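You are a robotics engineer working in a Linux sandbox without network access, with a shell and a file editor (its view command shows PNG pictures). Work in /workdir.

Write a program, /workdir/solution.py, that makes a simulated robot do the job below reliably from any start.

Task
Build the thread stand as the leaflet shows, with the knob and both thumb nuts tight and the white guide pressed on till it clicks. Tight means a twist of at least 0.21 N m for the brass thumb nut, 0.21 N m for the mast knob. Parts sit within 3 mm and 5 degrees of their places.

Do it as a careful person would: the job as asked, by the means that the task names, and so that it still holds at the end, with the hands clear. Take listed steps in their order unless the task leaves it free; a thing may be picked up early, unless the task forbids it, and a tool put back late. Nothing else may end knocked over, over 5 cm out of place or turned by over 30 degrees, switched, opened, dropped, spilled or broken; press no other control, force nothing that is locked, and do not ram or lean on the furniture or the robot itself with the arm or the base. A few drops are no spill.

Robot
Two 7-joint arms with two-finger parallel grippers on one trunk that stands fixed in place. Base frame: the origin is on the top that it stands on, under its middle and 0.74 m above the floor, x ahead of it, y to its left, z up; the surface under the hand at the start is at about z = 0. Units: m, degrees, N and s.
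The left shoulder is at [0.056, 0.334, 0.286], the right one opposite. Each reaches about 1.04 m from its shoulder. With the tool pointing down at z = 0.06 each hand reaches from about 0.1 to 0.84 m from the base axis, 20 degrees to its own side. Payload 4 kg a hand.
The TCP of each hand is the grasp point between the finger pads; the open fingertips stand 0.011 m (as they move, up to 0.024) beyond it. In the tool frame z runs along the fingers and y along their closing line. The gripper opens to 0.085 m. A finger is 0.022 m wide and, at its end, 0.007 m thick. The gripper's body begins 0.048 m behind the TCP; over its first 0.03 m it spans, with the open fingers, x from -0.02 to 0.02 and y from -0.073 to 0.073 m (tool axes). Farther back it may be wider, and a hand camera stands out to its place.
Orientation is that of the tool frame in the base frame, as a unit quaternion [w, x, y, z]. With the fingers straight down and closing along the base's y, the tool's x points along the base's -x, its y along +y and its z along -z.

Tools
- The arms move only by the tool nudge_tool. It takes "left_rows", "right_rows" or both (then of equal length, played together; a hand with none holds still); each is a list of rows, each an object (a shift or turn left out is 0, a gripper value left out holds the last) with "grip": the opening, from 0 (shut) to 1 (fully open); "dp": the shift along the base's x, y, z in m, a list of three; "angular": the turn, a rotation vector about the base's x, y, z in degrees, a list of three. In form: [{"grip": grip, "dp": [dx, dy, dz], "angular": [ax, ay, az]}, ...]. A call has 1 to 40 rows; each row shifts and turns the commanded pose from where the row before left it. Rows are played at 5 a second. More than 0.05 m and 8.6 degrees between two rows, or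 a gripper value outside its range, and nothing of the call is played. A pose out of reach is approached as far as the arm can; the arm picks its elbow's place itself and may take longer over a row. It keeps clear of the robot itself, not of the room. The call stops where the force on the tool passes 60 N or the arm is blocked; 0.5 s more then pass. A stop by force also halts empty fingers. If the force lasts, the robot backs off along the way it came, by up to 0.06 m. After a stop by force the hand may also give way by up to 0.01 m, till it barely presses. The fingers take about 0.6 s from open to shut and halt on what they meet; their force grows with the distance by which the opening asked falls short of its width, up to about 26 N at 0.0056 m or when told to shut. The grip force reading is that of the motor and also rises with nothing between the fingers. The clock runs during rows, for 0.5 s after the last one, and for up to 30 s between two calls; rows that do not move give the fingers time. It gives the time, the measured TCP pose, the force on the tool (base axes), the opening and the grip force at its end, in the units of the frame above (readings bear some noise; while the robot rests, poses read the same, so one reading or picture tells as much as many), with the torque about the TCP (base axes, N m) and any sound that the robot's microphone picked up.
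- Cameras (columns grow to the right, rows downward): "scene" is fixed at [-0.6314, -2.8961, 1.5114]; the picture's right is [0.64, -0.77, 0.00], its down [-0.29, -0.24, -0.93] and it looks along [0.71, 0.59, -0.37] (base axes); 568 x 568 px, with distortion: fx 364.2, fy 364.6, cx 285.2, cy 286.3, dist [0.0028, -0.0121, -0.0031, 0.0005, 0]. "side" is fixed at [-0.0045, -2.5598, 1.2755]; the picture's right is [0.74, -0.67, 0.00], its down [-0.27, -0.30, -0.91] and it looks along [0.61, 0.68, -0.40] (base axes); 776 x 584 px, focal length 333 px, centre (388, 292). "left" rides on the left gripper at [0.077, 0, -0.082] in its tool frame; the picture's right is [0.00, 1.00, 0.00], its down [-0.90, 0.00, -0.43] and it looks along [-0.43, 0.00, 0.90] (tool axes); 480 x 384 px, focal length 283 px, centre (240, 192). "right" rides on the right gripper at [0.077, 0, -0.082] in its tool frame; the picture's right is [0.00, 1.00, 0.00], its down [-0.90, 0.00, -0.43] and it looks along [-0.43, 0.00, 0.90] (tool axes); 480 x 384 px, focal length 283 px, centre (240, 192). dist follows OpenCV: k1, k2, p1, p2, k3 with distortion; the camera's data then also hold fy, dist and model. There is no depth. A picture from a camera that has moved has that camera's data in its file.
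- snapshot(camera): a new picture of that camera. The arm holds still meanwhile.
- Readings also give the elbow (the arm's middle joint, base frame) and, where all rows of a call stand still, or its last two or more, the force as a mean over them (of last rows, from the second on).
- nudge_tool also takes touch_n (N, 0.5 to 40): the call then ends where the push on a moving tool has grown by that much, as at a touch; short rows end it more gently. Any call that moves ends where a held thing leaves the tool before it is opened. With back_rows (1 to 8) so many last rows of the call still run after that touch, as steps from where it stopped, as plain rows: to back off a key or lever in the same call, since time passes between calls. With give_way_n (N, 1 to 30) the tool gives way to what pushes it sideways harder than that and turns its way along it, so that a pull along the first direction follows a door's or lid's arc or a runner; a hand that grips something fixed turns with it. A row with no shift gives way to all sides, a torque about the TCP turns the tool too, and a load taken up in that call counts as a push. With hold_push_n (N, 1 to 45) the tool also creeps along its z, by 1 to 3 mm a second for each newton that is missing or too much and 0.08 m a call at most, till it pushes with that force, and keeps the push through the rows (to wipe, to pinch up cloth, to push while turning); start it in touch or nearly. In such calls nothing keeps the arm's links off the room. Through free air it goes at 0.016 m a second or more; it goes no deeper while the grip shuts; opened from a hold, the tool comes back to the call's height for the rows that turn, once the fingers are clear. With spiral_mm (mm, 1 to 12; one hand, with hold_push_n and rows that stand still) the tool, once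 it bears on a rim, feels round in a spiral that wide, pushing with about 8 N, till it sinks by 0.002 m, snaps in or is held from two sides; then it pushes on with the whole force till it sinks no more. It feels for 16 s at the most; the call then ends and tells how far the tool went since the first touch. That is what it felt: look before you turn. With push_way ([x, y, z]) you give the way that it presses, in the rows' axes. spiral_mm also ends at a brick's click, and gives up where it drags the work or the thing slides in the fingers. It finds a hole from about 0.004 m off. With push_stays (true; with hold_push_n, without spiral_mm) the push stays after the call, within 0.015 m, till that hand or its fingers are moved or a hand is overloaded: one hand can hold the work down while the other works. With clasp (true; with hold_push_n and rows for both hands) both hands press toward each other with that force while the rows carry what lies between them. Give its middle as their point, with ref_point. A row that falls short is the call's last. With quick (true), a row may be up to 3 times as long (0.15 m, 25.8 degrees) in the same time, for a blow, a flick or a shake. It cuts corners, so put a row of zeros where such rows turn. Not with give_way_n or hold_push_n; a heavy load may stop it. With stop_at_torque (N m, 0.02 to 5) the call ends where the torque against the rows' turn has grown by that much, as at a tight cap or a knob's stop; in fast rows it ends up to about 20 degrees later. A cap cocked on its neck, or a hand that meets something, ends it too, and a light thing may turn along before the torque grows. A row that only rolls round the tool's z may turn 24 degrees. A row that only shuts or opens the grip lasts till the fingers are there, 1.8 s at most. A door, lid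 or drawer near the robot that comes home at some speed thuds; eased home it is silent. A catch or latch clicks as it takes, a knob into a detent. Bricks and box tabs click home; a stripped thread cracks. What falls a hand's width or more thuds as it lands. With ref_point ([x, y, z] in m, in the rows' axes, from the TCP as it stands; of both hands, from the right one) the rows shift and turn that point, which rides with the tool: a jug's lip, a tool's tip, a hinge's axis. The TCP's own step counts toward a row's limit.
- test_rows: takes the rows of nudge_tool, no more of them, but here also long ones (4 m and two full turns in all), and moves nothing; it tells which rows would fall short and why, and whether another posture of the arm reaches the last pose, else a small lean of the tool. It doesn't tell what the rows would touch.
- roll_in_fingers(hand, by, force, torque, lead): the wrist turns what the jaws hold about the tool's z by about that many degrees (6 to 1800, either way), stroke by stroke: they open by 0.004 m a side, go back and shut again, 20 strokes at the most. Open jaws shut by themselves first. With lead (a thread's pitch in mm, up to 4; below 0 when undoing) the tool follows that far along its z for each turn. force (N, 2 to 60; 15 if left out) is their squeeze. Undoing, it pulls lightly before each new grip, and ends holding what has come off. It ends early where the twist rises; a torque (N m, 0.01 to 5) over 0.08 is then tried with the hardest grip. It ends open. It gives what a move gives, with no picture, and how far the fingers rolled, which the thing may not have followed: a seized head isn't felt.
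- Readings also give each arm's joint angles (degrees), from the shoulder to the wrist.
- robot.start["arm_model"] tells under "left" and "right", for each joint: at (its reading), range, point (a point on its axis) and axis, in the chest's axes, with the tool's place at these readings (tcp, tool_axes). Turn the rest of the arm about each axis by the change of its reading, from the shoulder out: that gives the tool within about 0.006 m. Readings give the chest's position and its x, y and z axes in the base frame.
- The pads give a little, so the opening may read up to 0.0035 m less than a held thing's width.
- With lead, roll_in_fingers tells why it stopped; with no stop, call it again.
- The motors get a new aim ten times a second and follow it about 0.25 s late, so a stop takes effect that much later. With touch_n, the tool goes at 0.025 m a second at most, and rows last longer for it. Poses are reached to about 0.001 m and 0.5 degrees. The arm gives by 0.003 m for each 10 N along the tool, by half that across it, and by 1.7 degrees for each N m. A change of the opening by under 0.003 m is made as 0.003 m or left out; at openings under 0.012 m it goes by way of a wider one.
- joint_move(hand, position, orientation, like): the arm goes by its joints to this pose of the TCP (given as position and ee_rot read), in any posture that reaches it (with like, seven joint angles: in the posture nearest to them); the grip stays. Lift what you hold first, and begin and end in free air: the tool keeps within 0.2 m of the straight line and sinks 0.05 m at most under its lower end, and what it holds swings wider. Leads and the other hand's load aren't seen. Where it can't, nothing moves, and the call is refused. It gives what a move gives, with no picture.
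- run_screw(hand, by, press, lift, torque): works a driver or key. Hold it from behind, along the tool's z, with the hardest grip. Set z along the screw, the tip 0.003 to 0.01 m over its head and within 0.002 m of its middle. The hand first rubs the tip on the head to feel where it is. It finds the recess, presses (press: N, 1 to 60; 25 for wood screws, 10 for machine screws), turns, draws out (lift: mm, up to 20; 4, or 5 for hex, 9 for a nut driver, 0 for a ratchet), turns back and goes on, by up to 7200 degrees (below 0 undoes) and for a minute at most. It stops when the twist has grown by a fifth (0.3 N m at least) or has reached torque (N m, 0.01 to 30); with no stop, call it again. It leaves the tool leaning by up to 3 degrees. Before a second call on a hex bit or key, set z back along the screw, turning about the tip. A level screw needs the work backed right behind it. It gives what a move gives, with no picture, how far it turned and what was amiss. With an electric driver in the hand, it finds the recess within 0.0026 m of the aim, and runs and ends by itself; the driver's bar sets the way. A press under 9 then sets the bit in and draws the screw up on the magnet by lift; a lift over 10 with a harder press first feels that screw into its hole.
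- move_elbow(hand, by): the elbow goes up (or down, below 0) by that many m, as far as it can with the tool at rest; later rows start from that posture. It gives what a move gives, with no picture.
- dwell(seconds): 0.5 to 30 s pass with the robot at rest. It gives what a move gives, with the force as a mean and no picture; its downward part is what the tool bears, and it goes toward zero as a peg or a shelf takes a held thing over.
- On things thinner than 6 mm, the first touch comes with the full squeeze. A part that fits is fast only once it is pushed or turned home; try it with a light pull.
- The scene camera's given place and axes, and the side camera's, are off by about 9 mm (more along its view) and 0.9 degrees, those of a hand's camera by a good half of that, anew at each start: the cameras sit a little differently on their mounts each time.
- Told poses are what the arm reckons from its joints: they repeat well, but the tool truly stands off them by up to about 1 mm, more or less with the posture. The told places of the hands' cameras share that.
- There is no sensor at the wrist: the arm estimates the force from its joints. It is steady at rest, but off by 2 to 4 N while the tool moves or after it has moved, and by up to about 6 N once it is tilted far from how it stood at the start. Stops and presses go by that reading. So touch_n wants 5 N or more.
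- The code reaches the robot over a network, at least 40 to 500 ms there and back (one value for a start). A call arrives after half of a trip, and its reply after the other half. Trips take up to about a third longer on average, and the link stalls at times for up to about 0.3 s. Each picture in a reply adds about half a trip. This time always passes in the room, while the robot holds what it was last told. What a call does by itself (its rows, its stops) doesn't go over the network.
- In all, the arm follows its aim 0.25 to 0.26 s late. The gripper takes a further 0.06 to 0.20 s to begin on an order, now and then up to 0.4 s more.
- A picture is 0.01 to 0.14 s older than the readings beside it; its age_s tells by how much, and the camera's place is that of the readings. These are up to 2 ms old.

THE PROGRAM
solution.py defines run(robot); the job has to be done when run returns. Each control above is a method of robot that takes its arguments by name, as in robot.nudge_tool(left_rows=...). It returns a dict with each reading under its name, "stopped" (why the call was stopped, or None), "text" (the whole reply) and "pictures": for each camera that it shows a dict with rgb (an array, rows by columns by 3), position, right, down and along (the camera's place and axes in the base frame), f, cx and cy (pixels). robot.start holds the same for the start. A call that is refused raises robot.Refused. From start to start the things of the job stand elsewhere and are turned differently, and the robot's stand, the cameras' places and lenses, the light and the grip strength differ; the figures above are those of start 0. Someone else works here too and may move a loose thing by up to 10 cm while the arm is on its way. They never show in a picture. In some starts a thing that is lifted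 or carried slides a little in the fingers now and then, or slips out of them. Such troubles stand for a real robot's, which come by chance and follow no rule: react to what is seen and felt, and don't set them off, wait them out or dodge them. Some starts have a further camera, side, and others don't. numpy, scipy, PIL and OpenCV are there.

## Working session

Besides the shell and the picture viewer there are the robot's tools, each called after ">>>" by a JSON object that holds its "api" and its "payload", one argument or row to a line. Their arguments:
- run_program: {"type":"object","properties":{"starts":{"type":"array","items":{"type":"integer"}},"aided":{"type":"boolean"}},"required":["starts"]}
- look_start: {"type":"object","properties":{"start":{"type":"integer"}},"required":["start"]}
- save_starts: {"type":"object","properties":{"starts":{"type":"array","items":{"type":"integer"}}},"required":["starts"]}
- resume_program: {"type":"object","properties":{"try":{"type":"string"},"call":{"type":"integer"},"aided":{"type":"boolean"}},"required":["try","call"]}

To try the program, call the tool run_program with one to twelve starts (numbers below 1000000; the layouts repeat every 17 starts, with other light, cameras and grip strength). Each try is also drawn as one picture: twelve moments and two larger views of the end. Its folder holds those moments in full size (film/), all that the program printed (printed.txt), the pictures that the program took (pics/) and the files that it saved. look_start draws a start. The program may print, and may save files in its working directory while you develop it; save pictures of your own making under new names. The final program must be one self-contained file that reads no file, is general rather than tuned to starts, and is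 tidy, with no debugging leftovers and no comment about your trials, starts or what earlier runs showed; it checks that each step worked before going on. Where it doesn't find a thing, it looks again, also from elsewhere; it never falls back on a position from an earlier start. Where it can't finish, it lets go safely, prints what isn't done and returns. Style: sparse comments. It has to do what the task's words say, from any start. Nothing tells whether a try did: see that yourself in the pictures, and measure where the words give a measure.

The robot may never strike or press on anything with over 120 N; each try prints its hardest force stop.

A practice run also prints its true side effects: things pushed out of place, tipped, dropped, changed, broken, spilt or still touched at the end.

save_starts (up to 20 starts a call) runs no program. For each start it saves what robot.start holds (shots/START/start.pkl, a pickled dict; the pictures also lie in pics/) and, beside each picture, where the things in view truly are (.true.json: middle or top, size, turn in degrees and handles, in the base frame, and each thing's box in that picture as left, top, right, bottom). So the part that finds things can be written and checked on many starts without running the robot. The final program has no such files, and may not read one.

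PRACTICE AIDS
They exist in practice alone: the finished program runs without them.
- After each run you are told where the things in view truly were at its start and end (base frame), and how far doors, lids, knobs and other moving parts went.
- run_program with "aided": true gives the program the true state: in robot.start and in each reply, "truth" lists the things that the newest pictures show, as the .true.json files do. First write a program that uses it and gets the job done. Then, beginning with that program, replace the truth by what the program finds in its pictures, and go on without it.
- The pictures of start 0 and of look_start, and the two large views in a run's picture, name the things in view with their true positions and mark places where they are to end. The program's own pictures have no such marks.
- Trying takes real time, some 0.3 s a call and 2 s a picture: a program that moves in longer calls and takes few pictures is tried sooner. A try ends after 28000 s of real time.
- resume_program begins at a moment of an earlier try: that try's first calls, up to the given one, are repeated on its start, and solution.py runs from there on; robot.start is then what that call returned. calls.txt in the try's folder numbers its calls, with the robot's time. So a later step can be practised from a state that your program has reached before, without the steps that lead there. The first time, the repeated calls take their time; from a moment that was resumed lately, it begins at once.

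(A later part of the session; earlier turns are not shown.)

```bash
cd /workdir && cat src/j_keep.py
```

```text
# ---------------------------------------------------------------- keeping track of the parts

class Keeper(Scout):
    def __init__(self, robot):
        super().__init__(robot)
        self.veer = 0  # degrees by which the next search looks from elsewhere
        self.blanks = []  # places where a part seemed to be and was not

    def doubted(self, found):
        return sum(kind is found.kind and norm(place - found.middle) < 0.01 for kind, place in self.blanks) > 1

    def glance(self, target, *how):
        """A view of target by the nearer arm or else the other, if either gets one."""
        arm = self.arms['left' if self.bench.board.local(target)[0] > -0.05 else 'right']
        return self.look_at(arm, target, *how) or self.look_at(self.other(arm), target, *how)

    def take_stock(self):
        bench = self.bench
        bench.parts = [Thing(kind, bench.board * place, racked=True) for kind, place in RACKED]
        bench.parts += [Thing(kind) for kind in LOOSE]
        hints = [hint for kind in dict.fromkeys(LOOSE) for hint in self.recognise(kind, self.views)]
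        for thing in bench.parts:
            if not thing.pose:
                with reported():
                    self.seek(thing, hints)

    def recognise(self, kind, views):
        """Gives the lost parts of a kind the places where the views show one; returns the unsure finds."""
        bench = self.bench
        kin, others, hints = [t for t in bench.parts if t.kind is kind], bench.things(), []
        finds = [bench.revisit(haunt, views[-1], others) for t in kin if not t.pose for haunt in t.haunts
                 if kind.turns < 4 or abs(unit(haunt.middle - views[-1].camera.p) @ haunt.pose.z) < 0.93]
        for found in sorted(finds + bench.search(kind, views, others), key=lambda f: -f.score):
            lost = [t for t in kin if not t.pose and not self.doubted(found)]
            if lost and all(norm(found.middle - t.middle) > 0.8 * kind.width for t in kin + hints if t.pose):
                if found.score > SURE:
                    lost[0].become(found)
                elif found.score > 0.25:
                    hints.append(found)
        return hints

    def make_out(self, thing, place):
        """Looks from three sides for a part that may rest on other things near place; tells whether it is there."""
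        kind, others = thing.kind, self.bench.things(thing)
        views = [self.glance(place, 0.18 + kind.shape.radius, side, -15) for side in (-45, 75, 195)]
        views = [view for view in views if view]
        if not any(angle(a.camera.p - place, b.camera.p - place) > 20 for a in views for b in views):
            return False
        found = self.bench.perched(kind, place, views, others)
        known = likeness(kind, thing.pose, views, others) + 0.03 if thing.pose else 0
        twin = any(t.kind is kind and norm(t.middle - found.middle) < 0.8 * kind.width for t in others)
        if found.score < max(known, 0.42 if kind.turns else SURE) or twin or self.doubted(found):
            return False
        thing.become(found)
        return True

    def scan(self, thing, looks):
        """Takes these looks till a lost part is found, and nearer ones at unsure finds; returns what stays unsure."""
        tried, unsure = [], []
        while looks and not thing.pose:
            target, distance, heading = looks.pop(0)
            view = self.glance(target, distance, heading)
            if not view:
                continue
            self.watch(view)
            for hint in self.recognise(thing.kind, [view])[:2]:
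                if distance < 0.25:
                    unsure.append(hint)
                elif all(norm(hint.middle - place) > 0.02 for place in tried):
                    tried.append(hint.middle)
                    looks.insert(0, (hint.middle, 0.22, None))
        return sorted(unsure, key=lambda hint: -hint.score)

    def seek(self, thing, hints=()):
        """Looks for a lost part: where it seemed to be, round its last places, then all over the bench."""
        near = [(hint.middle, 0.22, None) for hint in hints if hint.kind is thing.kind][:3]
        last = distinct([haunt.middle * [1, 1, 0] for haunt in thing.haunts[::-1]], 0.03)
        near += [(place, 0.33, side + self.veer) for side in (-45, 135) for place in last]
        far = [(self.bench.board([u, v, 0]), 0.36, side + self.veer) for side in (-45, 135, 45)
               for u in (-0.42, -0.15, 0.1, 0.35) for v in (0.09, -0.15)]
        perches = [haunt.middle if haunt.racked else np.r_[haunt.middle[:2], 0.05]
                   for haunt in thing.haunts[::-1] if haunt.racked or thing.kind.turns]
        for looks, places in ((near, perches), (far, [])):
            places += [hint.middle for hint in self.scan(thing, looks)[:2]]
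            for place in distinct(places, 8 * MM):
                if not thing.pose:
                    self.make_out(thing, place)
        if not thing.pose:
            self.veer, self.blanks = self.veer + 50, []
            raise Trouble(f'the {thing.kind.name} is not to be found')

    def watch(self, view, *but):
        """Notices loose parts that have been moved; tells whether any has."""
        bench, moved = self.bench, False
        for thing in bench.parts:
            if not thing.pose or thing.seat or thing.racked or thing in but:
                continue
            kind, others = thing.kind, bench.things(thing)
            if (view.outline(kind.shape, thing.pose, others)[3] > 0.7 and view.cover(kind, thing.pose, 0.2)[0] < 0.2
                    and view.slide(kind.shape, thing.pose, others, 0.15)[0] < 0.4):
                thing.lose()
                moved = True
            for found in bench.search(kind, [view], bench.things())[:1] if thing.pose and kind.shape is CONE else ():
                if found.score > SURE:
                    thing.become(found)
                    moved = True
        for kind in {thing.kind for thing in bench.parts if not thing.pose}:
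            self.recognise(kind, [view])
        return moved

    def follow_base(self):
        """Looks whether the base has been pushed, on the board or with it; returns its move."""
        bench, base = self.bench, self.bench.base
        view = self.glance(base.pose.p, 0.33)
        seed = view and find_plate([view], base.pose, 0.1, 24)
        if not seed:
            return Pose()
        others = bench.things(base, bench.rack)
        plate = fit(BARE_PLATE, seed, [view], (5, 5, 0), (0, 0, 2), reaches=(6, 4, 2, 1.5), others=others)
        move = plate * base.pose.inv()

        def gain(shape, pose):
            now, before = (view.agreement(*view.outline(shape, way, others)[1:3]) for way in (move * pose, pose))
            return now - before

        corners = base.pose(BARE_PLATE.hull)
        if norm(move(corners) - corners).max() < 3 * MM or gain(BARE_PLATE, base.pose) < 0.15:
            return Pose()
        whole = gain(BOARD.shape, bench.rack.pose) > 0.35
        for thing in bench.things():
            if thing.seat or thing is base or whole and (thing.racked or thing is bench.rack):
                thing.pose = move * thing.pose
        bench.board = bench.rack.pose
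        return move

    def check(self, thing, view):
        """Brings a part's pose up to date from a near view; tells whether the view leaves no doubt."""
        kind, others = thing.kind, self.bench.things(thing)
        if thing.racked:
            found = self.bench.revisit(thing, view, others)
            if found.score > SURE - 0.1:
                thing.pose = found.pose
                return True
        fits = self.bench.examine(thing, view)
        if fits[0].score < SURE - 0.05:
            thing.lose()
            self.recognise(kind, [view])
            return False
        moved = norm(fits[0].middle - thing.middle) > 0.012
        thing.become(fits[0])
        rivals = [f for f in fits if f.score > thing.score - 0.08 and angle(f.pose.z, thing.pose.z) > 7]
        either_way = kind.turns == 4 and right_way_round(kind.shape, thing.pose, thing.views, others)[0] < 0.35
        return not (moved or rivals or either_way or thing.leaning)

    def inspect(self, thing):
        """Makes sure of how a part lies and of what is round it; returns the arm that looked."""
        heading, slant, sure = None, 0, False
        for _ in range(5):
            if not thing.pose:
                self.seek(thing)
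                heading, slant = None, 0
            place = thing.middle
            view = self.glance(place, 0.18 + np.ptp(thing.pose(thing.shape.hull), axis=0).max() / 2, heading, slant)
            if not view:
                raise Trouble(f'no view of the {thing.kind.name}')
            self.watch(view, thing)
            sure = self.check(thing, view) or slant and thing.pose and norm(thing.middle - place) < 8 * MM
            if not thing.pose or sure and not thing.racked and thing.score < 0.58 + 0.15 * thing.leaning:
                sure = self.make_out(thing, place) or sure
            for cone in [t for t in self.bench.parts if t.shape is CONE and not t.pose and t is not thing]:
                self.seek(cone)
            if sure:
                return self.views[-1].arm
            heading, slant = bearing(view.tool.R[:, 1]) + 90 - 90 * np.sign(view.arm.roll), -15
        raise Trouble(f'the {thing.kind.name} is not to be made out')
```

```bash
cd /workdir && cat src/i_scout.py && cat src/l_build.py
```

```text
# ---------------------------------------------------------------- looking about

PARKED = {'right': Pose((0.38, -0.42, 0.3), turn(EZ, -15) @ DOWN),
          'left': Pose((0.46, 0.58, 0.34), turn(EZ, 30) @ DOWN)}

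# Looks over the bench: the aim (mm from the base's middle, along the board), the distance and the camera's side.
SURVEY = {'right': [(-120, 40, 420, -90), (-400, 30, 400, -90), (-390, -50, 400, 0), (-130, -90, 400, 90),
                    (0, 0, 270, 90), (0, 0, 270, 0), (0, 0, 270, -90)],
          'left': [(40, 60, 420, -90), (300, 140, 400, -90), (310, -60, 400, -45), (190, -110, 400, 180),
                   (0, 0, 270, 180), (0, 0, 270, -90), (0, 0, 270, 0)]}


class Load:
    """A part in a hand; hold is its pose in the tool's frame."""

    def __init__(self, arm, thing, grasp):
        self.arm, self.thing, self.grasp, self.hold, self.width = arm, thing, grasp, grasp.tool.inv(), arm.width
        self.crooked = False

    def slid(self):
        return self.arm.width < self.width - 3 * MM

    def slipped(self):
        return self.arm.width < self.width - max(5 * MM, 0.3 * self.width)

    def dangle(self):
        """Takes the part to hang from the fingertips in some unknown way."""
        self.crooked = True
        self.hold = self.grasp.tool.inv().shifted(-0.6 * self.thing.shape.radius * self.arm.pose.R[2])
        raise Trouble(f'the {self.thing.kind.name} hangs crooked')


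class Scout:
    def __init__(self, robot):
        self.robot, self.bench = robot, Bench()
        self.arms = {hand: Arm(robot, hand) for hand in PARKED}
        self.views, self.load = [], None

    def other(self, arm):
        return self.arms['left' if arm.hand == 'right' else 'right']

    def space(self, arm, *but):
        other = self.other(arm)
        return Space(self.bench, arm, other, PARKED[other.hand], self.load and self.load.thing, *but)

    def travel(self, arm, goal, opening=None):
        """Moves through free air: low with a load, else over the top of any cone, wherever it may stand."""
        other = self.other(arm)
        if goal is not PARKED[arm.hand] and norm(other.aim.p - PARKED[other.hand].p) > 0.02:
            self.travel(other, PARKED[other.hand])
        hand, load, hang = hand_boxes(*sorted((arm.width, opening or arm.width))), None, 0.025
        if self.load and self.load.arm is arm:
            load = self.load.hold, self.load.thing.shape.bounds
            hang = max(hang, -(self.load.hold(self.load.thing.shape.hull) @ goal.R[2]).min())
        lowest = (CONE.height + 0.02 + hang) * (norm((goal.p - arm.aim.p)[:2]) > 0.12)
        rows = self.space(arm).route(arm.present_posture(), goal, hand, load, lowest)
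        if rows is None:
            arm.missed.append(arm.posture(goal))
            raise Trouble(f'no free way for the {arm.hand} hand')
        arm.raise_elbow()
        way, stopped = [arm.aim, *rows], arm.play(rows, opening)
        if arm.reckon() > 8 * MM or stopped:
            if load and self.load.slipped():
                raise Trouble(f'the {self.load.thing.kind.name} slipped out')
            if load and (self.load.slid() or 'left the tool' in str(stopped)):
                self.load.dangle()
            arm.missed.append(arm.posture(goal))
            arm.retrace(way, aloft=bool(load))
            raise Trouble(f'the {arm.hand} hand fell short: {stopped}')
        if goal is PARKED[arm.hand] and abs(arm.joints[2]) > 60:
            arm.swing_to(goal)

    def forgive(self):
        """Lets the arms try again the postures that they failed to get to; tells whether there were any."""
        count = sum(len(arm.missed) for arm in self.arms.values())
        for arm in self.arms.values():
            arm.missed = []
        return count > 0

    def look(self, arm):
        if self.load:
            self.load.thing.pose = self.load.arm.pose * self.load.hold
        self.views = self.views[-19:] + [arm.look()]
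        return self.views[-1]

    def look_at(self, arm, target, distance, heading=None, slant=0):
        for pose in itertools.islice(self.space(arm).vantages(target, distance, heading, slant), 3):
            with reported():
                self.travel(arm, pose, FULL_OPENING)
                return self.look(arm)

    def wake(self):
        """Lifts both hands and brings the arms into the posture that the routes count on."""
        for arm in self.arms.values():
            arm.line(Pose([*arm.aim.p[:2], max(arm.aim.p[2], 0.36)], arm.aim.R))
        for arm in (self.arms['left'], self.arms['right']):
            for R in (turn(EZ, yaw) for yaw in (0, 90, -90)):
                if arm.swing_to(Pose(PARKED[arm.hand].up(0.04).p, R @ PARKED[arm.hand].R)):
                    break
            self.travel(arm, PARKED[arm.hand])

    def find_board(self):
        arm = self.arms['right']
        for x, y in ((0.45, 0.08), (0.5, -0.2), (0.4, 0.3), (0.25, 0)):
            view = self.look_at(arm, np.array([x, y, 0]), 0.46, 0)
            plate = view and find_plate([view], Pose((x, y, BOARD_TOP)), 0.25)
            if plate:
                away = np.sign(plate.R[:, 1] @ (self.arms['left'].shoulder - plate.p))
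                return Pose(plate.p, plate.R * [away, away, 1])
        raise Trouble('the base is not to be seen')

    def survey(self, arm):
        """Looks over this arm's half of the bench and calibrates its camera on the base; returns the base's pose."""
        board = self.bench.board
        for veer in (0, 30, -30):
            for u, v, distance, side in SURVEY[arm.hand]:
                self.look_at(arm, board([u * MM, v * MM, 0]), distance * MM, bearing(board.R[:, 0]) + side + veer)
            views = [view for view in self.views if view.arm is arm]
            seed = views and (find_plate(views[-3:], board, 0.1 * bool(veer), 48) or board)
            plate, share = calibrate(arm, views, seed) if seed else (None, 0)
            if share > 0.7:
                arm.wood = wood_colour(views, plate)
                return plate
            arm.mount, self.views = Pose(), [view for view in self.views if view not in views]
        raise Trouble(f'the {arm.hand} camera does not make out the base')

    def locate_leaflet(self):
        board = self.bench.board
        for side in (-90, -50, -130, -20):
            pose = find_leaflet(self.views, board)
            if pose:
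                return pose
            for arm in self.arms.values():
                self.look_at(arm, board([0.1 * arm.side, 0.12, 0]), 0.42, bearing(board.R[:, 0]) + side)
        raise Trouble('the leaflet is not to be seen')

    def get_bearings(self):
        bench = self.bench
        self.wake()
        bench.lay_out(self.find_board())
        bench.leaflet.pose = bench.board * Pose((0, 0.225, 0.122), turn(EX, 60))
        right, left = [self.survey(arm) for arm in self.arms.values()]
        bench.lay_out(right.toward(left, 0.5))
        bench.leaflet.pose = self.locate_leaflet()


# ---------------------------------------------------------------- screwing

class Screwing:
    """Turns a load that bears on its stud by strokes of the wrist; the goal keeps count of the degrees."""

    def __init__(self, load, space, goal, axis):
        self.load, self.arm, self.goal = load, load.arm, goal
        self.seat = np.r_[axis[:2], goal.pose.p[2] + 0.5 * MM + load.hold.inv().p[2]]
        self.low, self.high = (self.free_roll(space, sign) for sign in (-1, 1))

    def free_roll(self, space, sign):
        *q, roll = self.arm.present_posture()
        while sign * roll < STROKE and space.room([*q, roll + 10 * sign], self.load.grasp.letting_go) > 2 * MM:
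            roll += 10 * sign
        return np.clip(roll, -STROKE, STROKE)

    def turn(self, degrees, step, **options):
        start = self.arm.roll
        stopped = self.arm.play(rolls(self.arm.aim, degrees, step), **options)
        self.goal.turned += self.arm.roll - start
        return bool(stopped)

    def stroke(self, start, degrees, step=23.5, sink=0, **options):
        """Takes a new grip at this roll of the wrist and turns; tells whether the twist stopped it."""
        aim = self.arm.aim
        upright = Pose([*self.seat[:2], max(aim.p[2] - sink, self.seat[2])], swing(aim.z, -EZ) @ aim.R)
        back = rolls(upright, start - self.arm.roll)
        self.arm.play([aim, upright, *back, back[-1]], self.load.grasp.loose, 0)
        if self.load.slipped():
            raise Trouble(f'the {self.load.thing.kind.name} has come off')
        return self.turn(degrees, step, **options)

    def holds(self, torque, degrees=42):
        return self.stroke(min(self.arm.roll, self.high - degrees), degrees, 3, stop_at_torque=torque)

    def tighten(self, torque):
        """Whether the load holds against this twist, both before and after some last hard turns."""
        if not self.holds(torque):
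            return False
        for _ in range(8):
            if self.holds(0.5, 30):
                break
        return all(self.holds(torque) for _ in range(1 if self.goal.turned > 2200 else 2))

    def run(self):
        """Tells whether the load is on and tight; one that jams at once is undone again."""
        span = self.high - self.low
        if span < 60:
            return False
        sink = LEAD * span / 360
        self.arm.push(5, 4)
        self.turn(max(0, self.high - self.arm.roll), 15, hold_push_n=5, stop_at_torque=0.45)
        self.arm.line(self.arm.pose)
        torque = 0.28
        while not (self.stroke(self.low, span, sink=sink, stop_at_torque=torque) and self.tighten(torque)):
            if self.goal.turned > 4200:
                raise Trouble(f'the {self.load.thing.kind.name} does not get tight')
            torque = 0.28 if self.goal.turned < 3000 else 0.23
        if self.goal.turned > 1400:
            return True
        for _ in range(int(self.goal.turned / span) + 2):
            self.stroke(self.high, -span, sink=-sink)
        return False


# ---------------------------------------------------------------- building

class Builder(Handler):
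    def __init__(self, robot):
        super().__init__(robot)
        self.built = []

    def true_place(self, view, goal):
        """The shift from where goal is thought to be to where this view shows it."""
        bench, base = self.bench, self.bench.base
        plate = fit(BARE_PLATE, base.pose, [view], (1, 1, 0.5), (0.05, 0.05, 0.2), others=bench.things(base))
        top = goal.pose.up(goal.rise).p
        shift = plate(base.pose.local(top)) - top
        for mast in [t for t in self.built if t.kind.turns == 4][-1:]:
            seed = mast.pose.shifted(shift)
            seen = fit(mast.shape, seed, [view], (0.7, 0.7, 0.5), (0.5, 0.5, 1), others=bench.things(mast))
            shift = seen(mast.pose.local(top)) - top
        return shift * [1, 1, 0]

    def screw(self, goal, axis):
        """Tells whether the load is screwed tight; after a trouble it is left on its thread."""
        thing = self.load.thing
        try:
            return Screwing(self.load, self.space(self.load.arm), goal, axis).run()
        except Trouble:
            self.let_go(goal.pose)
            thing.lose()
            raise

    def insert(self, goal):
        """Puts the load on its post or into its socket; a nut or the knob is screwed tight."""
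        load = self.load
        arm, kind = load.arm, load.thing.kind
        if goal.engages(load.thing):
            if self.screw(goal, arm.aim.p):
                return
            self.lift(goal.rise + HOVER)
        for attempt in range(3):
            view, pose = self.hover(goal, jolted=attempt > 0)
            if kind.screwed and (angle(load.hold.z, -EZ) > 5 or abs(load.hold(kind.shape.middle)[0]) > 3 * MM):
                raise Trouble(f'the {kind.name} has slid in the fingers')
            pose = pose.shifted(self.true_place(view, goal))
            depth = goal.pose.p[2] + goal.rise - pose.p[2]
            tool = pose * load.hold.inv()
            left = self.lower(tool, depth)
            if kind.screwed:
                goal.turned = 0
                if abs(left - depth) < 6 * MM and self.screw(goal, pose.p):
                    return
            elif attempt or left < depth + 3.5 * MM:
                for spiral in (left > depth - 5 * MM, True):
                    if arm.pose.p[2] - tool.p[2] > 3 * MM:
                        arm.push(10, 8, **{'spiral_mm': 4} if spiral else {})
                *aside, left = arm.pose.p - tool.p
                enough = 0.006 if attempt == 2 and kind.turns == 4 else 0.012
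                if norm(aside) < 5.5 * MM and left < max(3 * MM, depth - enough):
                    return
            arm.line(arm.aim.up(tool.p[2] + depth + HOVER - arm.aim.p[2]), 0.005)
            arm.reckon()
        raise Trouble(f'the {kind.name} does not go on')

    def press(self, thing):
        """Presses the guide down with the shut fingertips till it clicks."""
        top = thing.pose.up(thing.shape.height + MM).p
        for arm in sorted(self.arms.values(), key=lambda a: norm(a.pose.p - thing.middle)) * 2:
            plan = not self.clicked() and plan_touch(self.spaces(arm, thing), top, 0.03 * EZ)
            if plan:
                with reported():
                    arm, touch = plan
                    self.poise(arm, touch)
                    for newtons in (6, 22, 32, 44):
                        if not self.clicked():
                            arm.push(newtons, 8)
                    self.withdraw(arm, 0.04)
        if not self.clicked():
            raise Trouble('the guide has not clicked')

    def clicked(self):
        return any(sound in arm.heard for arm in self.arms.values() for sound in ('snap', 'click'))

    def views_round(self, view, thing, slant):
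        """This view and then, as they are asked for, views of the part from other sides."""
        yield view
        for side in (-45, 45, 135):
            yield from filter(None, [self.look_at(view.arm, thing.middle, 0.2, side, slant)])

    def seat_in(self, view, thing, goal):
        """By what margin the view shows the part on its post (one from above tells less), and how high up."""
        others, best = self.bench.things(thing), (-1, 0)
        least = 0.48 if angle(view.camera.p - thing.middle, EZ) < 38 else 0.22 if thing.kind is SPRING else 0.33
        for rise in np.arange(0, goal.rise + 2 * MM, 1.5 * MM):
            pose = fit(thing.shape, goal.pose.up(rise), [view], (1, 1, 0.7), (1, 1, 1), others=others, reaches=(2, 1.5))
            score = likeness(thing.kind, pose, [view], others) - 0.1 * (rise > 2.5 * MM)
            best = max(best, (score - least, pose.p[2] - goal.pose.p[2]))
        return best

    def confirm(self, thing, view, goal):
        """Makes sure from pictures that the part is down on its place."""
        readings = []
        for view in self.views_round(view, thing, -30):
            readings.append(self.seat_in(view, thing, goal))
            if readings[-1][0] > 0 and readings[-1][1] < 3.3 * MM:
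                return
        margin, rise = max(readings)
        thing.pose, thing.racked = goal.pose.up(rise), True
        if margin <= 0:
            thing.lose()
        raise Trouble(f'the {thing.kind.name} is not down on its place')

    def skew(self, view, beam):
        """By how many degrees the guide arm is turned from its place."""
        place, others = self.bench.base.pose * beam.seat, self.bench.things(beam)
        for view in self.views_round(view, beam, 15):
            poses = [fit(beam.shape, place * at(0, 0, 0, yaw), [view], (2, 2, 1), (1, 1, 4), others=others,
                         reaches=(5, 3, 2, 1.5)) for yaw in range(-12, 13, 3)]
            score, yaw = max((likeness(beam.kind, pose, [view], others), bearing(place.R.T @ pose.R[:, 0]))
                             for pose in poses)
            if score > 0.35:
                return yaw
        raise Trouble('the guide arm is not to be made out')

    def square(self, view, grasp):
        """Tightening the knob twists the masts in their play; this turns them back, by the knob."""
        arm, beam = view.arm, next(t for t in self.built if t.kind is GUIDE_ARM)
        for _ in range(6):
            above = view.tool
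            skew = self.skew(view, beam)
            if abs(skew) < 1.5:
                return
            self.travel(arm, above, grasp.loose)
            arm.line(above.up(-grasp.back), 0.01)
            arm.grip(0)
            arm.play(rolls(arm.aim, skew, 1), stop_at_torque=0.22)
            self.withdraw(arm, grasp.back, grasp.loose)
            view = self.look(arm)
        raise Trouble('the guide arm stands askew')

    def put_on(self, kind, goal):
        """Brings a part of this kind to goal, perhaps by way of a resting place; returns it, its grasp and a view."""
        for _ in range(12):
            free = [t for t in self.bench.parts if t.kind is kind and not t.seat]
            thing = min(free, key=lambda t: norm(t.middle - goal.pose.p) if t.pose else 0)
            try:
                step = self.fetch(thing, goal)
                if step is not goal:
                    self.set_down(step)
                    continue
                grasp = self.load.grasp
                self.insert(goal)
                view = self.let_go(goal.pose)
                self.confirm(thing, view, goal)
                return thing, grasp, view
            except Trouble as trouble:
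                print(trouble)
                self.recover()
                goal.pose = self.follow_base() * goal.pose
                if not thing.pose and thing.haunts and goal.bears(thing.haunts[-1]):
                    thing.haunts[2:] = [Thing(kind, goal.pose.up(rise), racked=True) for rise in (0, goal.rise)]
        raise Trouble(f'the {kind.name} could not be fitted')

    def build_in(self, kind, place, entry):
        thing, grasp, view = self.put_on(kind, Goal(kind.shape, self.bench.base.pose * place, BOARD_TOP + entry * MM))
        thing.seat = place
        self.forgive()
        if kind is GUIDE:
            self.press(thing)
        if kind is KNOB:
            self.square(view, grasp)
        self.built.append(thing)

    def build(self):
        for step in STEPS[len(self.built):]:
            self.build_in(*step)

    def clear_off(self):
        with reported():
            self.recover()
        for arm in self.arms.values():
            try:
                self.travel(arm, PARKED[arm.hand], FULL_OPENING)
            except Trouble:
                self.withdraw(arm, 0.1)


def run(robot):
    builder = Builder(robot)
    try:
        builder.get_bearings()
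        builder.take_stock()
        builder.build()
        print('The thread stand is built.')
    except Trouble as trouble:
        print(f'Stopped: {trouble}. Not done:', ', '.join(step[0].name for step in STEPS[len(builder.built):]))
    builder.clear_off()
```

```bash
cd /workdir && ls runs | tail -15 && ls runs/037_start128 && cat runs/037_start128/printed.txt | head -30 && tail -25 runs/037_start128/calls.txt | cut -c1-200 && ls runs/037_start128/pics | tail -8
```

```text
034_start120
034_start121
035_start107
036_start107
037_start122
037_start123
037_start124
037_start125
037_start126
037_start127
037_start128
037_start129
037_start130
037_start131
037_start132
calls.txt
film
film.png
pics
printed.txt
solution.py
no view of the brass thumb nut
no view of the brass thumb nut
no view of the brass thumb nut
no view of the brass thumb nut
no view of the brass thumb nut
no view of the brass thumb nut
no view of the brass thumb nut
no view of the brass thumb nut
no view of the brass thumb nut
no view of the brass thumb nut
no view of the brass thumb nut
no view of the brass thumb nut
Stopped: the brass thumb nut could not be fitted. Not done: brass thumb nut, cork pad, cork pad, cone holder, cone holder, purple yarn cone, orange yarn cone, green mast, silver mast, guide arm, mast knob
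207 606.5 s snapshot
208 609.0 s nudge_tool
209 609.4 s snapshot
210 611.1 s nudge_tool
211 611.6 s snapshot
212 613.4 s nudge_tool
213 613.9 s snapshot
214 615.5 s nudge_tool
215 616.1 s snapshot
216 617.8 s nudge_tool
217 618.3 s snapshot
218 620.0 s nudge_tool
219 620.5 s snapshot
220 622.3 s nudge_tool
221 622.8 s snapshot
222 624.4 s nudge_tool
223 624.9 s snapshot
224 626.6 s nudge_tool
225 627.1 s snapshot
226 628.7 s nudge_tool
227 629.2 s snapshot
228 630.9 s nudge_tool
229 631.5 s snapshot
230 633.5 s nudge_tool
231 637.6 s nudge_tool
263_left.json
263_left.png
265_left.json
265_left.png
267_left.json
267_left.png
269_left.json
269_left.png
```

```bash
cd /workdir && cat src/g_space.py && cat mk.py && cat dev.py
```

```text
# ---------------------------------------------------------------- room to move

def beads(a, b, radius):
    return np.linspace([*a, radius], [*b, radius], 2 + int(norm(np.subtract(a, b)) / 0.025))


def leg(a, b, step):
    return np.linspace(a, b, 2 + int(abs(b - a).max() / step))[1:]


def hand_boxes(width, opening=None):
    return Boxes(fingers(width, opening or width) + HAND_BODY)


class Space:
    """What one arm has to keep clear of, with the other arm at other_pose."""

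    def __init__(self, bench, arm, other, other_pose, *but):
        self.bench, self.arm = bench, arm
        tool, elbow, wrist = other.frames(other.posture(other_pose))
        self.points = np.vstack([np.zeros(3)] + [t.pose(t.shape.skin) for t in bench.things(*but)])
        cells, self.cell_of = np.unique(np.round(self.points / 0.03), axis=0, return_inverse=True)
        self.cells, self.cell_of = cells * 0.03, self.cell_of.ravel()
        self.robot = np.vstack([beads((0, 0, 0), (0, 0, 1), 0.03), beads((-0.04, 0, 0.05), (0.04, 0, 0.05), 0.05),
                                beads(other.shoulder * [1, 1, 0], other.shoulder, 0.055),
                                beads(other.shoulder, elbow, 0.07), beads(elbow, wrist, 0.07),
                                beads(wrist, tool.p, 0.1)])
        tall = self.cells[self.cells[:, 2] > 0.1]
        self.tall = np.vstack([self.robot, np.c_[tall, np.full(len(tall), 0.015)]])
        self.foot = beads(arm.shoulder * [1, 1, 0], arm.shoulder, 0.052)

    def gap(self, frame, boxes, balls):
        corners = frame(boxes.corners)
        least = min((corners[..., 2] - self.bench.floor(corners)).min() + 2 * MM,
                    (boxes.gaps(frame.local(balls[:, :3])) - balls[:, 3]).min(), 0.02)
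        near = ((self.cells > corners.min((0, 1)) - 0.035) & (self.cells < corners.max((0, 1)) + 0.035)).all(1)
        if least > 0 and near.any():
            near[near] = boxes.gaps(frame.local(self.cells[near])) < least + 0.026
            least = boxes.gaps(frame.local(self.points[near[self.cell_of]])).min(initial=least)
        return least

    def room(self, q, hand, load=None):
        """The least distance from the arm in posture q, and from its load, to anything else; 2 cm at most."""
        tool, elbow, wrist = self.arm.frames(q)
        balls = np.vstack([self.robot, self.foot, beads(self.arm.shoulder, elbow, 0.05)])
        least = self.gap(tool, hand, balls)
        for a, b in ((self.arm.shoulder, elbow), (elbow, wrist)) if least > 0 else ():
            P = self.tall[:, :3] - a
            along = (P @ (b - a) / norm(b - a) ** 2).clip(0, 1)
            least = min(least, (norm(P - along[:, None] * (b - a)) - self.tall[:, 3]).min() - 0.05)
        if load:
            least = min(least, self.gap(tool * load[0], load[1], balls))
        return least

    def allows(self, pose, hand, margin, load=None):
        return self.arm.reaches(pose) and self.room(self.arm.posture(pose), hand, load) >= margin

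    def lifted(self, q, height):
        tool, _, wrist = self.arm.frames(q)
        rise = max(0, height - tool.p[2])
        out, z = (wrist - self.arm.shoulder) * [1, 1, 0], wrist[2] + rise - self.arm.shoulder[2]
        excess = max(0, norm(out) - np.sqrt(max(0.01, 0.72 ** 2 - z * z)))
        new = self.arm.posture(tool.shifted(rise * EZ - excess * unit(out)))
        return (q + wrap(new - q)).clip(np.minimum(q, LIMITS[:, 0]), np.maximum(q, LIMITS[:, 1]))

    def skim(self, arch, hand, load):
        """Lowers an arch as far as there is room under it, so that a part that slips out does not fall far."""
        path = np.vstack([arch[1], leg(arch[1], arch[2], 2.4)])
        tools = [self.arm.frames(q)[0] for q in path]
        ends = [(self.arm.frames(q)[0].p, self.room(q, hand, load) - MM) for q in arch[::3]]

        def clear(tool):
            margin = min(0.019, *[gap + 0.15 * norm((tool.p - end)[:2]) for end, gap in ends])
            bottom = min((tool * load[0])(load[1].corners)[..., 2].min(), tool(hand.corners)[..., 2].min())
            return bottom > BOARD_TOP + 0.026 and self.allows(tool, hand, margin, load)

        floors = []
        for tool in tools[1:-1]:
            while clear(tool.up(-0.011)):
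                tool = tool.up(-0.011)
            floors.append(tool.p[2])
        floors = cv2.dilate(np.array([[ends[0][0][2], *floors, ends[1][0][2]]]), np.ones((1, 3)))
        P = np.array([tool.p for tool in tools])
        sinks = P[:, 2] - (floors - 2 * norm(P[:, None, :2] - P[:, :2])).max(1)
        lowered = [self.arm.posture(tool.up(-max(0, sink))) for tool, sink in zip(tools, sinks)]
        return [arch[0], *(path + wrap(lowered - path)), arch[3]]

    def route(self, first, goal, hand, load=None, lowest=0):
        """Poses that lead from posture first to goal, over or round whatever is in the way; None if there are none."""
        last = self.arm.posture(goal)
        ends = [(self.arm.frames(q)[0].p, min(self.room(q, hand, load), 0.004) - MM) for q in (first, last)]

        def roomy(q, flare, slack=0):
            p = self.arm.frames(q)[0].p
            return self.room(q, hand, load) + slack >= min(0.016, *[gap + flare * norm(p - end) for end, gap in ends])

        def free(a, b, flare=0.03):
            path = leg(a, b, 2.4)
            return all(roomy(path[k], flare) for k in sorted(range(len(path)), key=lambda k: -(k & -k)))

        lowest = max(lowest, min(p[2] for p, _ in ends))
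        heights = [lowest] + [h for h in (0.1, 0.13, 0.16, 0.2, 0.24, 0.29, 0.35, 0.42, 0.5) if h > lowest]
        arches = [[first, self.lifted(first, h), self.lifted(last, h), last] for h in heights]
        clear = (a for flare in (0.25, 0.03) for a in arches if all(free(a[k], a[k + 1], flare) for k in (1, 0, 2)))
        stops = next(clear, None)
        if stops and load:
            stops = self.skim(stops, hand, load)
        stops = stops or self.detour(arches, free)
        if not stops:
            return None
        rows = self.rounded(stops, 1.2, 0.032 if load else 0.045, 8.3) + [goal]
        swept = [a.toward(b, share) for a, b in zip([self.arm.frames(first)[0], *rows], rows) for share in (0.5, 1)]
        if all(roomy(self.arm.posture(pose), 0.01, MM) for pose in swept):
            return rows
        return self.rounded(stops, 0.2, 0.01, 4) + [goal]

    def rounded(self, stops, tick, step, degrees):
        """Poses, at most so far apart, along the way through these postures, its corners rounded over a few ticks."""
        along = np.r_[0, np.cumsum(abs(np.diff(stops, axis=0)).max(1))]
        ticks = np.arange(-6 * tick, along[-1] + 7 * tick, tick)
        path = np.column_stack([np.interp(ticks, along, joint) for joint in np.transpose(stops)])
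        poses = [self.arm.frames(path[k:k + 7].mean(0))[0] for k in range(len(path) - 6)]
        rows = poses[:1]
        for pose, following in zip(poses[1:], poses[2:]):
            if norm(following.p - rows[-1].p) > step or following.degrees_to(rows[-1]) > degrees:
                rows.append(pose)
        return rows[1:]

    def detour(self, arches, free):
        """Grows a tree of postures from either end till the two meet, and cuts the corners of that way."""
        first, last, random = arches[0][0], arches[0][3], np.random.default_rng(0)
        trees = [[[end]] + [[end, a[k]] for a in arches if free(end, a[k])] for end, k in ((first, 1), (last, 2))]

        def nearest(tree, q):
            return min(tree, key=lambda path: norm((path[-1] - q) * [3, 3, 2, 1, 1.5, 0.3]))

        for k in range(3000):
            aim = (first + random.uniform(-0.2, 1.2) * (last - first) + random.normal(0, 30, 6)).clip(*LIMITS.T)
            path = nearest(trees[k % 2], aim)
            q = path[-1] + (aim - path[-1]) * min(1, random.uniform(4, 25) / abs(aim - path[-1]).max())
            u, v, z = self.bench.board.local(self.arm.frames(q)[0].p)
            if -0.7 < u < 0.5 and -0.45 < v < 0.35 and z < 0.5 and free(path[-1], q):
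                trees[k % 2].append(path + [q])
                rest = nearest(trees[1 - k % 2], q)
                if free(q, rest[-1]):
                    way, stops = (path + [q] + rest[::-1])[::-1 if k % 2 else 1], [0]
                    while stops[-1] < len(way) - 1:
                        ahead = range(len(way) - 1, stops[-1] + 1, -1)
                        stops.append(next((j for j in ahead if free(way[stops[-1]], way[j], 0.25)), stops[-1] + 1))
                    return [way[j] for j in stops]

    def vantages(self, target, distance, heading=None, slant=0):
        """Poses from which the camera sees target over the fingers, the handiest first."""
        now, found = self.arm.present_posture(), []
        for yaw, tilt in grid(np.arange(0, 360, 15), (0, 15, 30, 45, -15, -30)):
            R = turn(EZ, yaw + (heading or 0)) @ DOWN @ turn(EY, tilt)
            pose = Pose(target - R @ (LENS.p + distance * turn(EY, -15) @ EZ), R)
            if self.arm.reaches(pose) and pose.p[0] > 0.03:
                effort = abs(self.arm.posture(pose) - now).max() if heading is None else 2 * abs(wrap(yaw))
                found.append((effort + 2 * abs(tilt - slant), pose))
        for _, pose in sorted(found, key=lambda f: f[0]):
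            if self.allows(pose, hand_boxes(FULL_OPENING), 0.018):
                yield pose
"""mk.py [stop=N] [state=FILE] [extra.py..]: dev build"""
import sys,os,base64,pickle
os.system('sh build.sh dev.py'); s=open('solution.py').read()
for a in sys.argv[1:]:
    if a.startswith('stop='): s+=f'STOP = {a[5:]}\n'
    elif a.startswith('state='):
        d=pickle.load(open(a[6:],'rb')); d=d.get('extra',d); print('resume at call',d['now']['n']); s+=f'STATE = {base64.b64encode(pickle.dumps(d))!r}\n'
    else: s+=open(a).read()
open('solution.py','w').write(s)


# dev only
import pickle, time, base64, traceback
LOG = open('log.txt', 'w')
STATE = None
HOOK = [None]
_print = print
def log(*a): _print(*a, file=LOG, flush=True)
def print(*a): log('!!', *a); _print(f'[{NOW["n"]}]', *[str(x)[:110] for x in a])
NOW = {'n': 0, 'v': 0, 'b': None, 'last': {}, 't': 0}
def uvz(p):
    b = NOW['b'].bench
    return np.round(b.board.local(p) / MM, 1).tolist()
def r1(x): return np.round(x, 1).tolist()
class Proxy:
    def __init__(s, robot, start):
        s.r, s.start, s.Refused = robot, start, robot.Refused
    def __getattr__(s, name):
        f = getattr(s.r, name)
        def call(**k):
            NOW['n'] += 1
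            r = f(**k)
            if name != 'snapshot':
                h = k.get('hand') or ('left' if 'left_rows' in k else 'right')
                NOW['last'] = {x: y for x, y in r.items() if x not in ('pictures', 'truth', 'text')}; NOW['t'] = r['t']
                o = {x: y for x, y in k.items() if not x.endswith('_rows') and x not in ('position', 'orientation', 'like', 'hand', 'push_way')}
                ex = {x[:14]: str(y)[:150] if x != 'stopped' else y[11:18] + y[y.find(':'):][:60] for x, y in r.items() if y is not None and not (x.startswith(('left_', 'right_', 'chest')) or 'joints allow' in x or x in ('text', 'truth', 'pictures', 't'))}
                log(f"   #{NOW['n']} t{r['t']} {h[0]}{len(k.get(h + '_rows', []))} {uvz(r[h + '_position'])} F{r[h + '_force']} w{r[h + '_gripper_width'] * 1e3:.1f} J3,7 {r[h + '_joint angles'][2]:.0f},{r[h + '_joint angles'][6]:.0f} e{r[h + '_elbow'][2]:.2f}", o or '', ex or '')
            return r
        return call
def dump(b):
    P = lambda p: p and (p.p, p.R)
    return dict(board=P(b.bench.board), base=P(b.bench.base.pose), leaflet=P(b.bench.leaflet.pose),
                parts=[(t.kind.name, P(t.pose), t.leaning, t.racked, P(t.seat), [(P(h.pose), h.leaning, h.racked) for h in t.haunts]) for t in b.bench.parts],
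                built=[b.bench.parts.index(t) for t in b.built], arms={h: (P(a.mount), a.wood, P(a.aim), a.heard) for h, a in b.arms.items()},
                load=b.load and (b.bench.parts.index(b.load.thing), P(b.load.hold), b.load.arm.hand, b.load.width, next((i for i, g in enumerate(grasps(b.load.thing.kind)) if g[1].letting_go is b.load.grasp.letting_go), 0)),
                now={k: v for k, v in NOW.items() if k != 'b'}, start={k: v for k, v in b.robot.start.items() if k in ('arm_model', 'chest position')})
def restore(b, d):
    P = lambda p: p and Pose(*p)
    kinds = {k.name: k for k in LOOSE + [r[0] for r in RACKED]}
    B = b.bench; B.board = B.rack.pose = B.stools.pose = P(d['board']); B.base.pose = P(d['base']); B.leaflet.pose = P(d['leaflet']); B.parts = []
    for n, p, le, ra, se, la in d['parts']:
        t = Thing(kinds[n], P(p), le, ra); t.seat = P(se); t.haunts = [Thing(t.kind, P(a), x, y) for a, x, y in la] if isinstance(la, list) else []; B.parts.append(t)
    b.built = [B.parts[i] for i in d['built']]
    for h, (m, w, aim, heard) in d['arms'].items(): a = b.arms[h]; a.mount, a.wood, a.aim, a.heard = P(m), w, P(aim), heard
    if d['load']:
        i, hold, h, w, g = d['load']; b.load = Load(b.arms[h], B.parts[i], grasps(B.parts[i].kind)[g][1]); b.load.hold, b.load.width = P(hold), w
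_look = Arm.look
def look(self):
    v = _look(self); NOW['v'] += 1; v.number = NOW['v']
    p = self.shot['pictures'][self.hand]
    pickle.dump(dict(p, rgb=cv2.imencode('.png', np.asarray(p['rgb']))[1], hand=self.hand, tcp=(self.pose.p, self.pose.R), width=self.width, mount=(self.mount.p, self.mount.R), cast=self.wood,
                     truth=self.shot.get('truth'), tag=traceback.extract_stack()[-3].name, t=self.reply['t'], joints=self.joints, extra=dump(NOW['b'])), open(f'v{v.number:03d}.pkl', 'wb'))
    log(f'   view {v.number} #{NOW["n"]}', traceback.extract_stack()[-3].name)
    return v
Arm.look = look
def wrapm(cls, name, after):
    f = getattr(cls, name) if cls else globals()[name]
    def g(*a, **k):
        t = time.process_time(); r = f(*a, **k); s = after(r, *a, **k)
        if s: log(f' {name}:', s, f'({time.process_time() - t:.0f}s)' if time.process_time() - t > 2 else '')
        return r
    setattr(cls, name, g) if cls else globals().__setitem__(name, g)
def desc(t): return f'{t.kind.name} ' + (f'{uvz(t.middle)} t{angle(t.pose.z, EZ):.0f} s{t.score:.2f}' if t.pose else 'LOST')
def held_truth(v, hold):
    t = NOW['b'].load.thing; c = (v.tool * hold)(t.shape.middle)
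    return ' '.join(f"true-est {r1(v.tool.R.T @ (o['centre'] - c) / MM)} tilt {o['tilt']}" for o in v.arm.shot.get('truth') or [] if o['name'] == t.kind.name and norm(o['centre'] - c) < 0.025)
def true_of(t, v):
    O = [o for o in v.arm.shot.get('truth') or [] if o['name'] == t.kind.name]
    o = t.pose and O and min(O, key=lambda o: norm(o['centre'] - t.middle))
    return f" | true-est {r1((o['centre'] - t.middle) / MM)} t{o['tilt']}" if o else ''.join(f" | true {uvz(np.array(o['centre']))} t{o['tilt']}" for o in O)
wrapm(Keeper, 'check', lambda r, s, t, v: f'{r} {desc(t)}' + 'L' * bool(t.leaning) + 'R' * bool(t.racked) + true_of(t, v))
wrapm(Keeper, 'watch', lambda r, s, *a: r and [desc(t) for t in s.bench.parts if not t.pose or t.shape is CONE])
wrapm(Keeper, 'take_stock', lambda r, s: [desc(t) for t in s.bench.parts if not t.racked])
wrapm(Keeper, 'make_out', lambda r, s, t, p: f'{r} at {uvz(p)} {desc(t)}' + true_of(t, s.views[-1]))
wrapm(Keeper, 'follow_base', lambda r, s: f'{r1((r(s.bench.base.pose.p) - s.bench.base.pose.p) / MM)} {bearing(r.R[:, 0]):.1f}')
wrapm(Keeper, 'seek', lambda r, s, t, *a: desc(t))
wrapm(Handler, 'plan', lambda r, *a: f'{r.arm.hand} cost {r.cost:.0f} tilt {r.grasp.tilt} tool {r1(r.grasp.tool.p / MM)} w {r.grasp.width / MM:.1f} to {uvz(r.goal.pose.p)}' if r else 'none')
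wrapm(None, 'plan_rescue', lambda r, *a: f'{r.arm.hand} cost {r.cost:.0f} tilt {r.grasp.tilt} tool {r1(r.grasp.tool.p / MM)} w {r.grasp.width / MM:.1f} to {uvz(r.goal.pose.p)}' if r else 'none')
wrapm(Handler, 'pinpoint', lambda r, s, t, v: f'{r1((r(t.shape.middle) - t.middle) / MM)} {r.degrees_to(t.pose):.1f}deg like {likeness(t.kind, r, [v], s.bench.things(t)):.2f}')
wrapm(None, 'fit_held', lambda r, sh, h, v, *a: f'{r1((r(h.inv().p)) / MM)} {r1(rotation_vector(r.R @ h.R.T))} e{v.agreement(*v.outline(sh, v.tool * r, held=True)[1:3]):.2f} ' + held_truth(v, r))
wrapm(Builder, 'true_place', lambda r, s, *a: r1(r @ s.bench.board.R / MM))
wrapm(Handler, 'lower', lambda r, s, tool, left: f'left {r / MM:.1f} of {left / MM:.1f}, off {r1((s.load.arm.pose.p - tool.p) @ s.bench.board.R / MM)[:2]}')
wrapm(Builder, 'skew', lambda r, *a: f'{r:.1f}')
wrapm(Screwing, 'tighten', lambda r, s, *a: f'{r} turned {s.goal.turned:.0f} range {s.low:.0f} {s.high:.0f}')
wrapm(Builder, 'seat_in', lambda r, *a: f'{r[0]:.2f} {r[1] / MM:.1f}')
_build_in = Builder.build_in
def build_in(self, kind, *a):
    pickle.dump(dump(self), open(f'state{len(self.built)}.pkl', 'wb'))
    log(f'STEP {len(self.built)} {kind.name} after call {NOW["n"]} t{NOW["t"]} cpu {time.process_time():.0f}')
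    if len(self.built) == STOP: raise SystemExit
    _build_in(self, kind, *a)
Builder.build_in = build_in
_init = Builder.__init__
def init(self, robot):
    start = dict(robot.start)
    if STATE:
        d = pickle.loads(base64.b64decode(STATE)); start = {**d['start'], **d['now']['last']}; NOW.update(d['now'])
    _init(self, Proxy(robot, start)); NOW['b'] = self
    if STATE:
        restore(self, d); self.get_bearings = self.take_stock = lambda: None
Builder.__init__ = init
STOP = None
_run = run
def run(robot):
    try:
        if HOOK[0]: HOOK[0](Builder(robot))
        else: _run(robot)
    except SystemExit: pass
    except Exception: log(traceback.format_exc()); _print('CRASH', traceback.format_exc()[-150:])
    log(f'END t{NOW["t"]} calls {NOW["n"]} views {NOW["v"]} cpu {time.process_time():.0f}')
```

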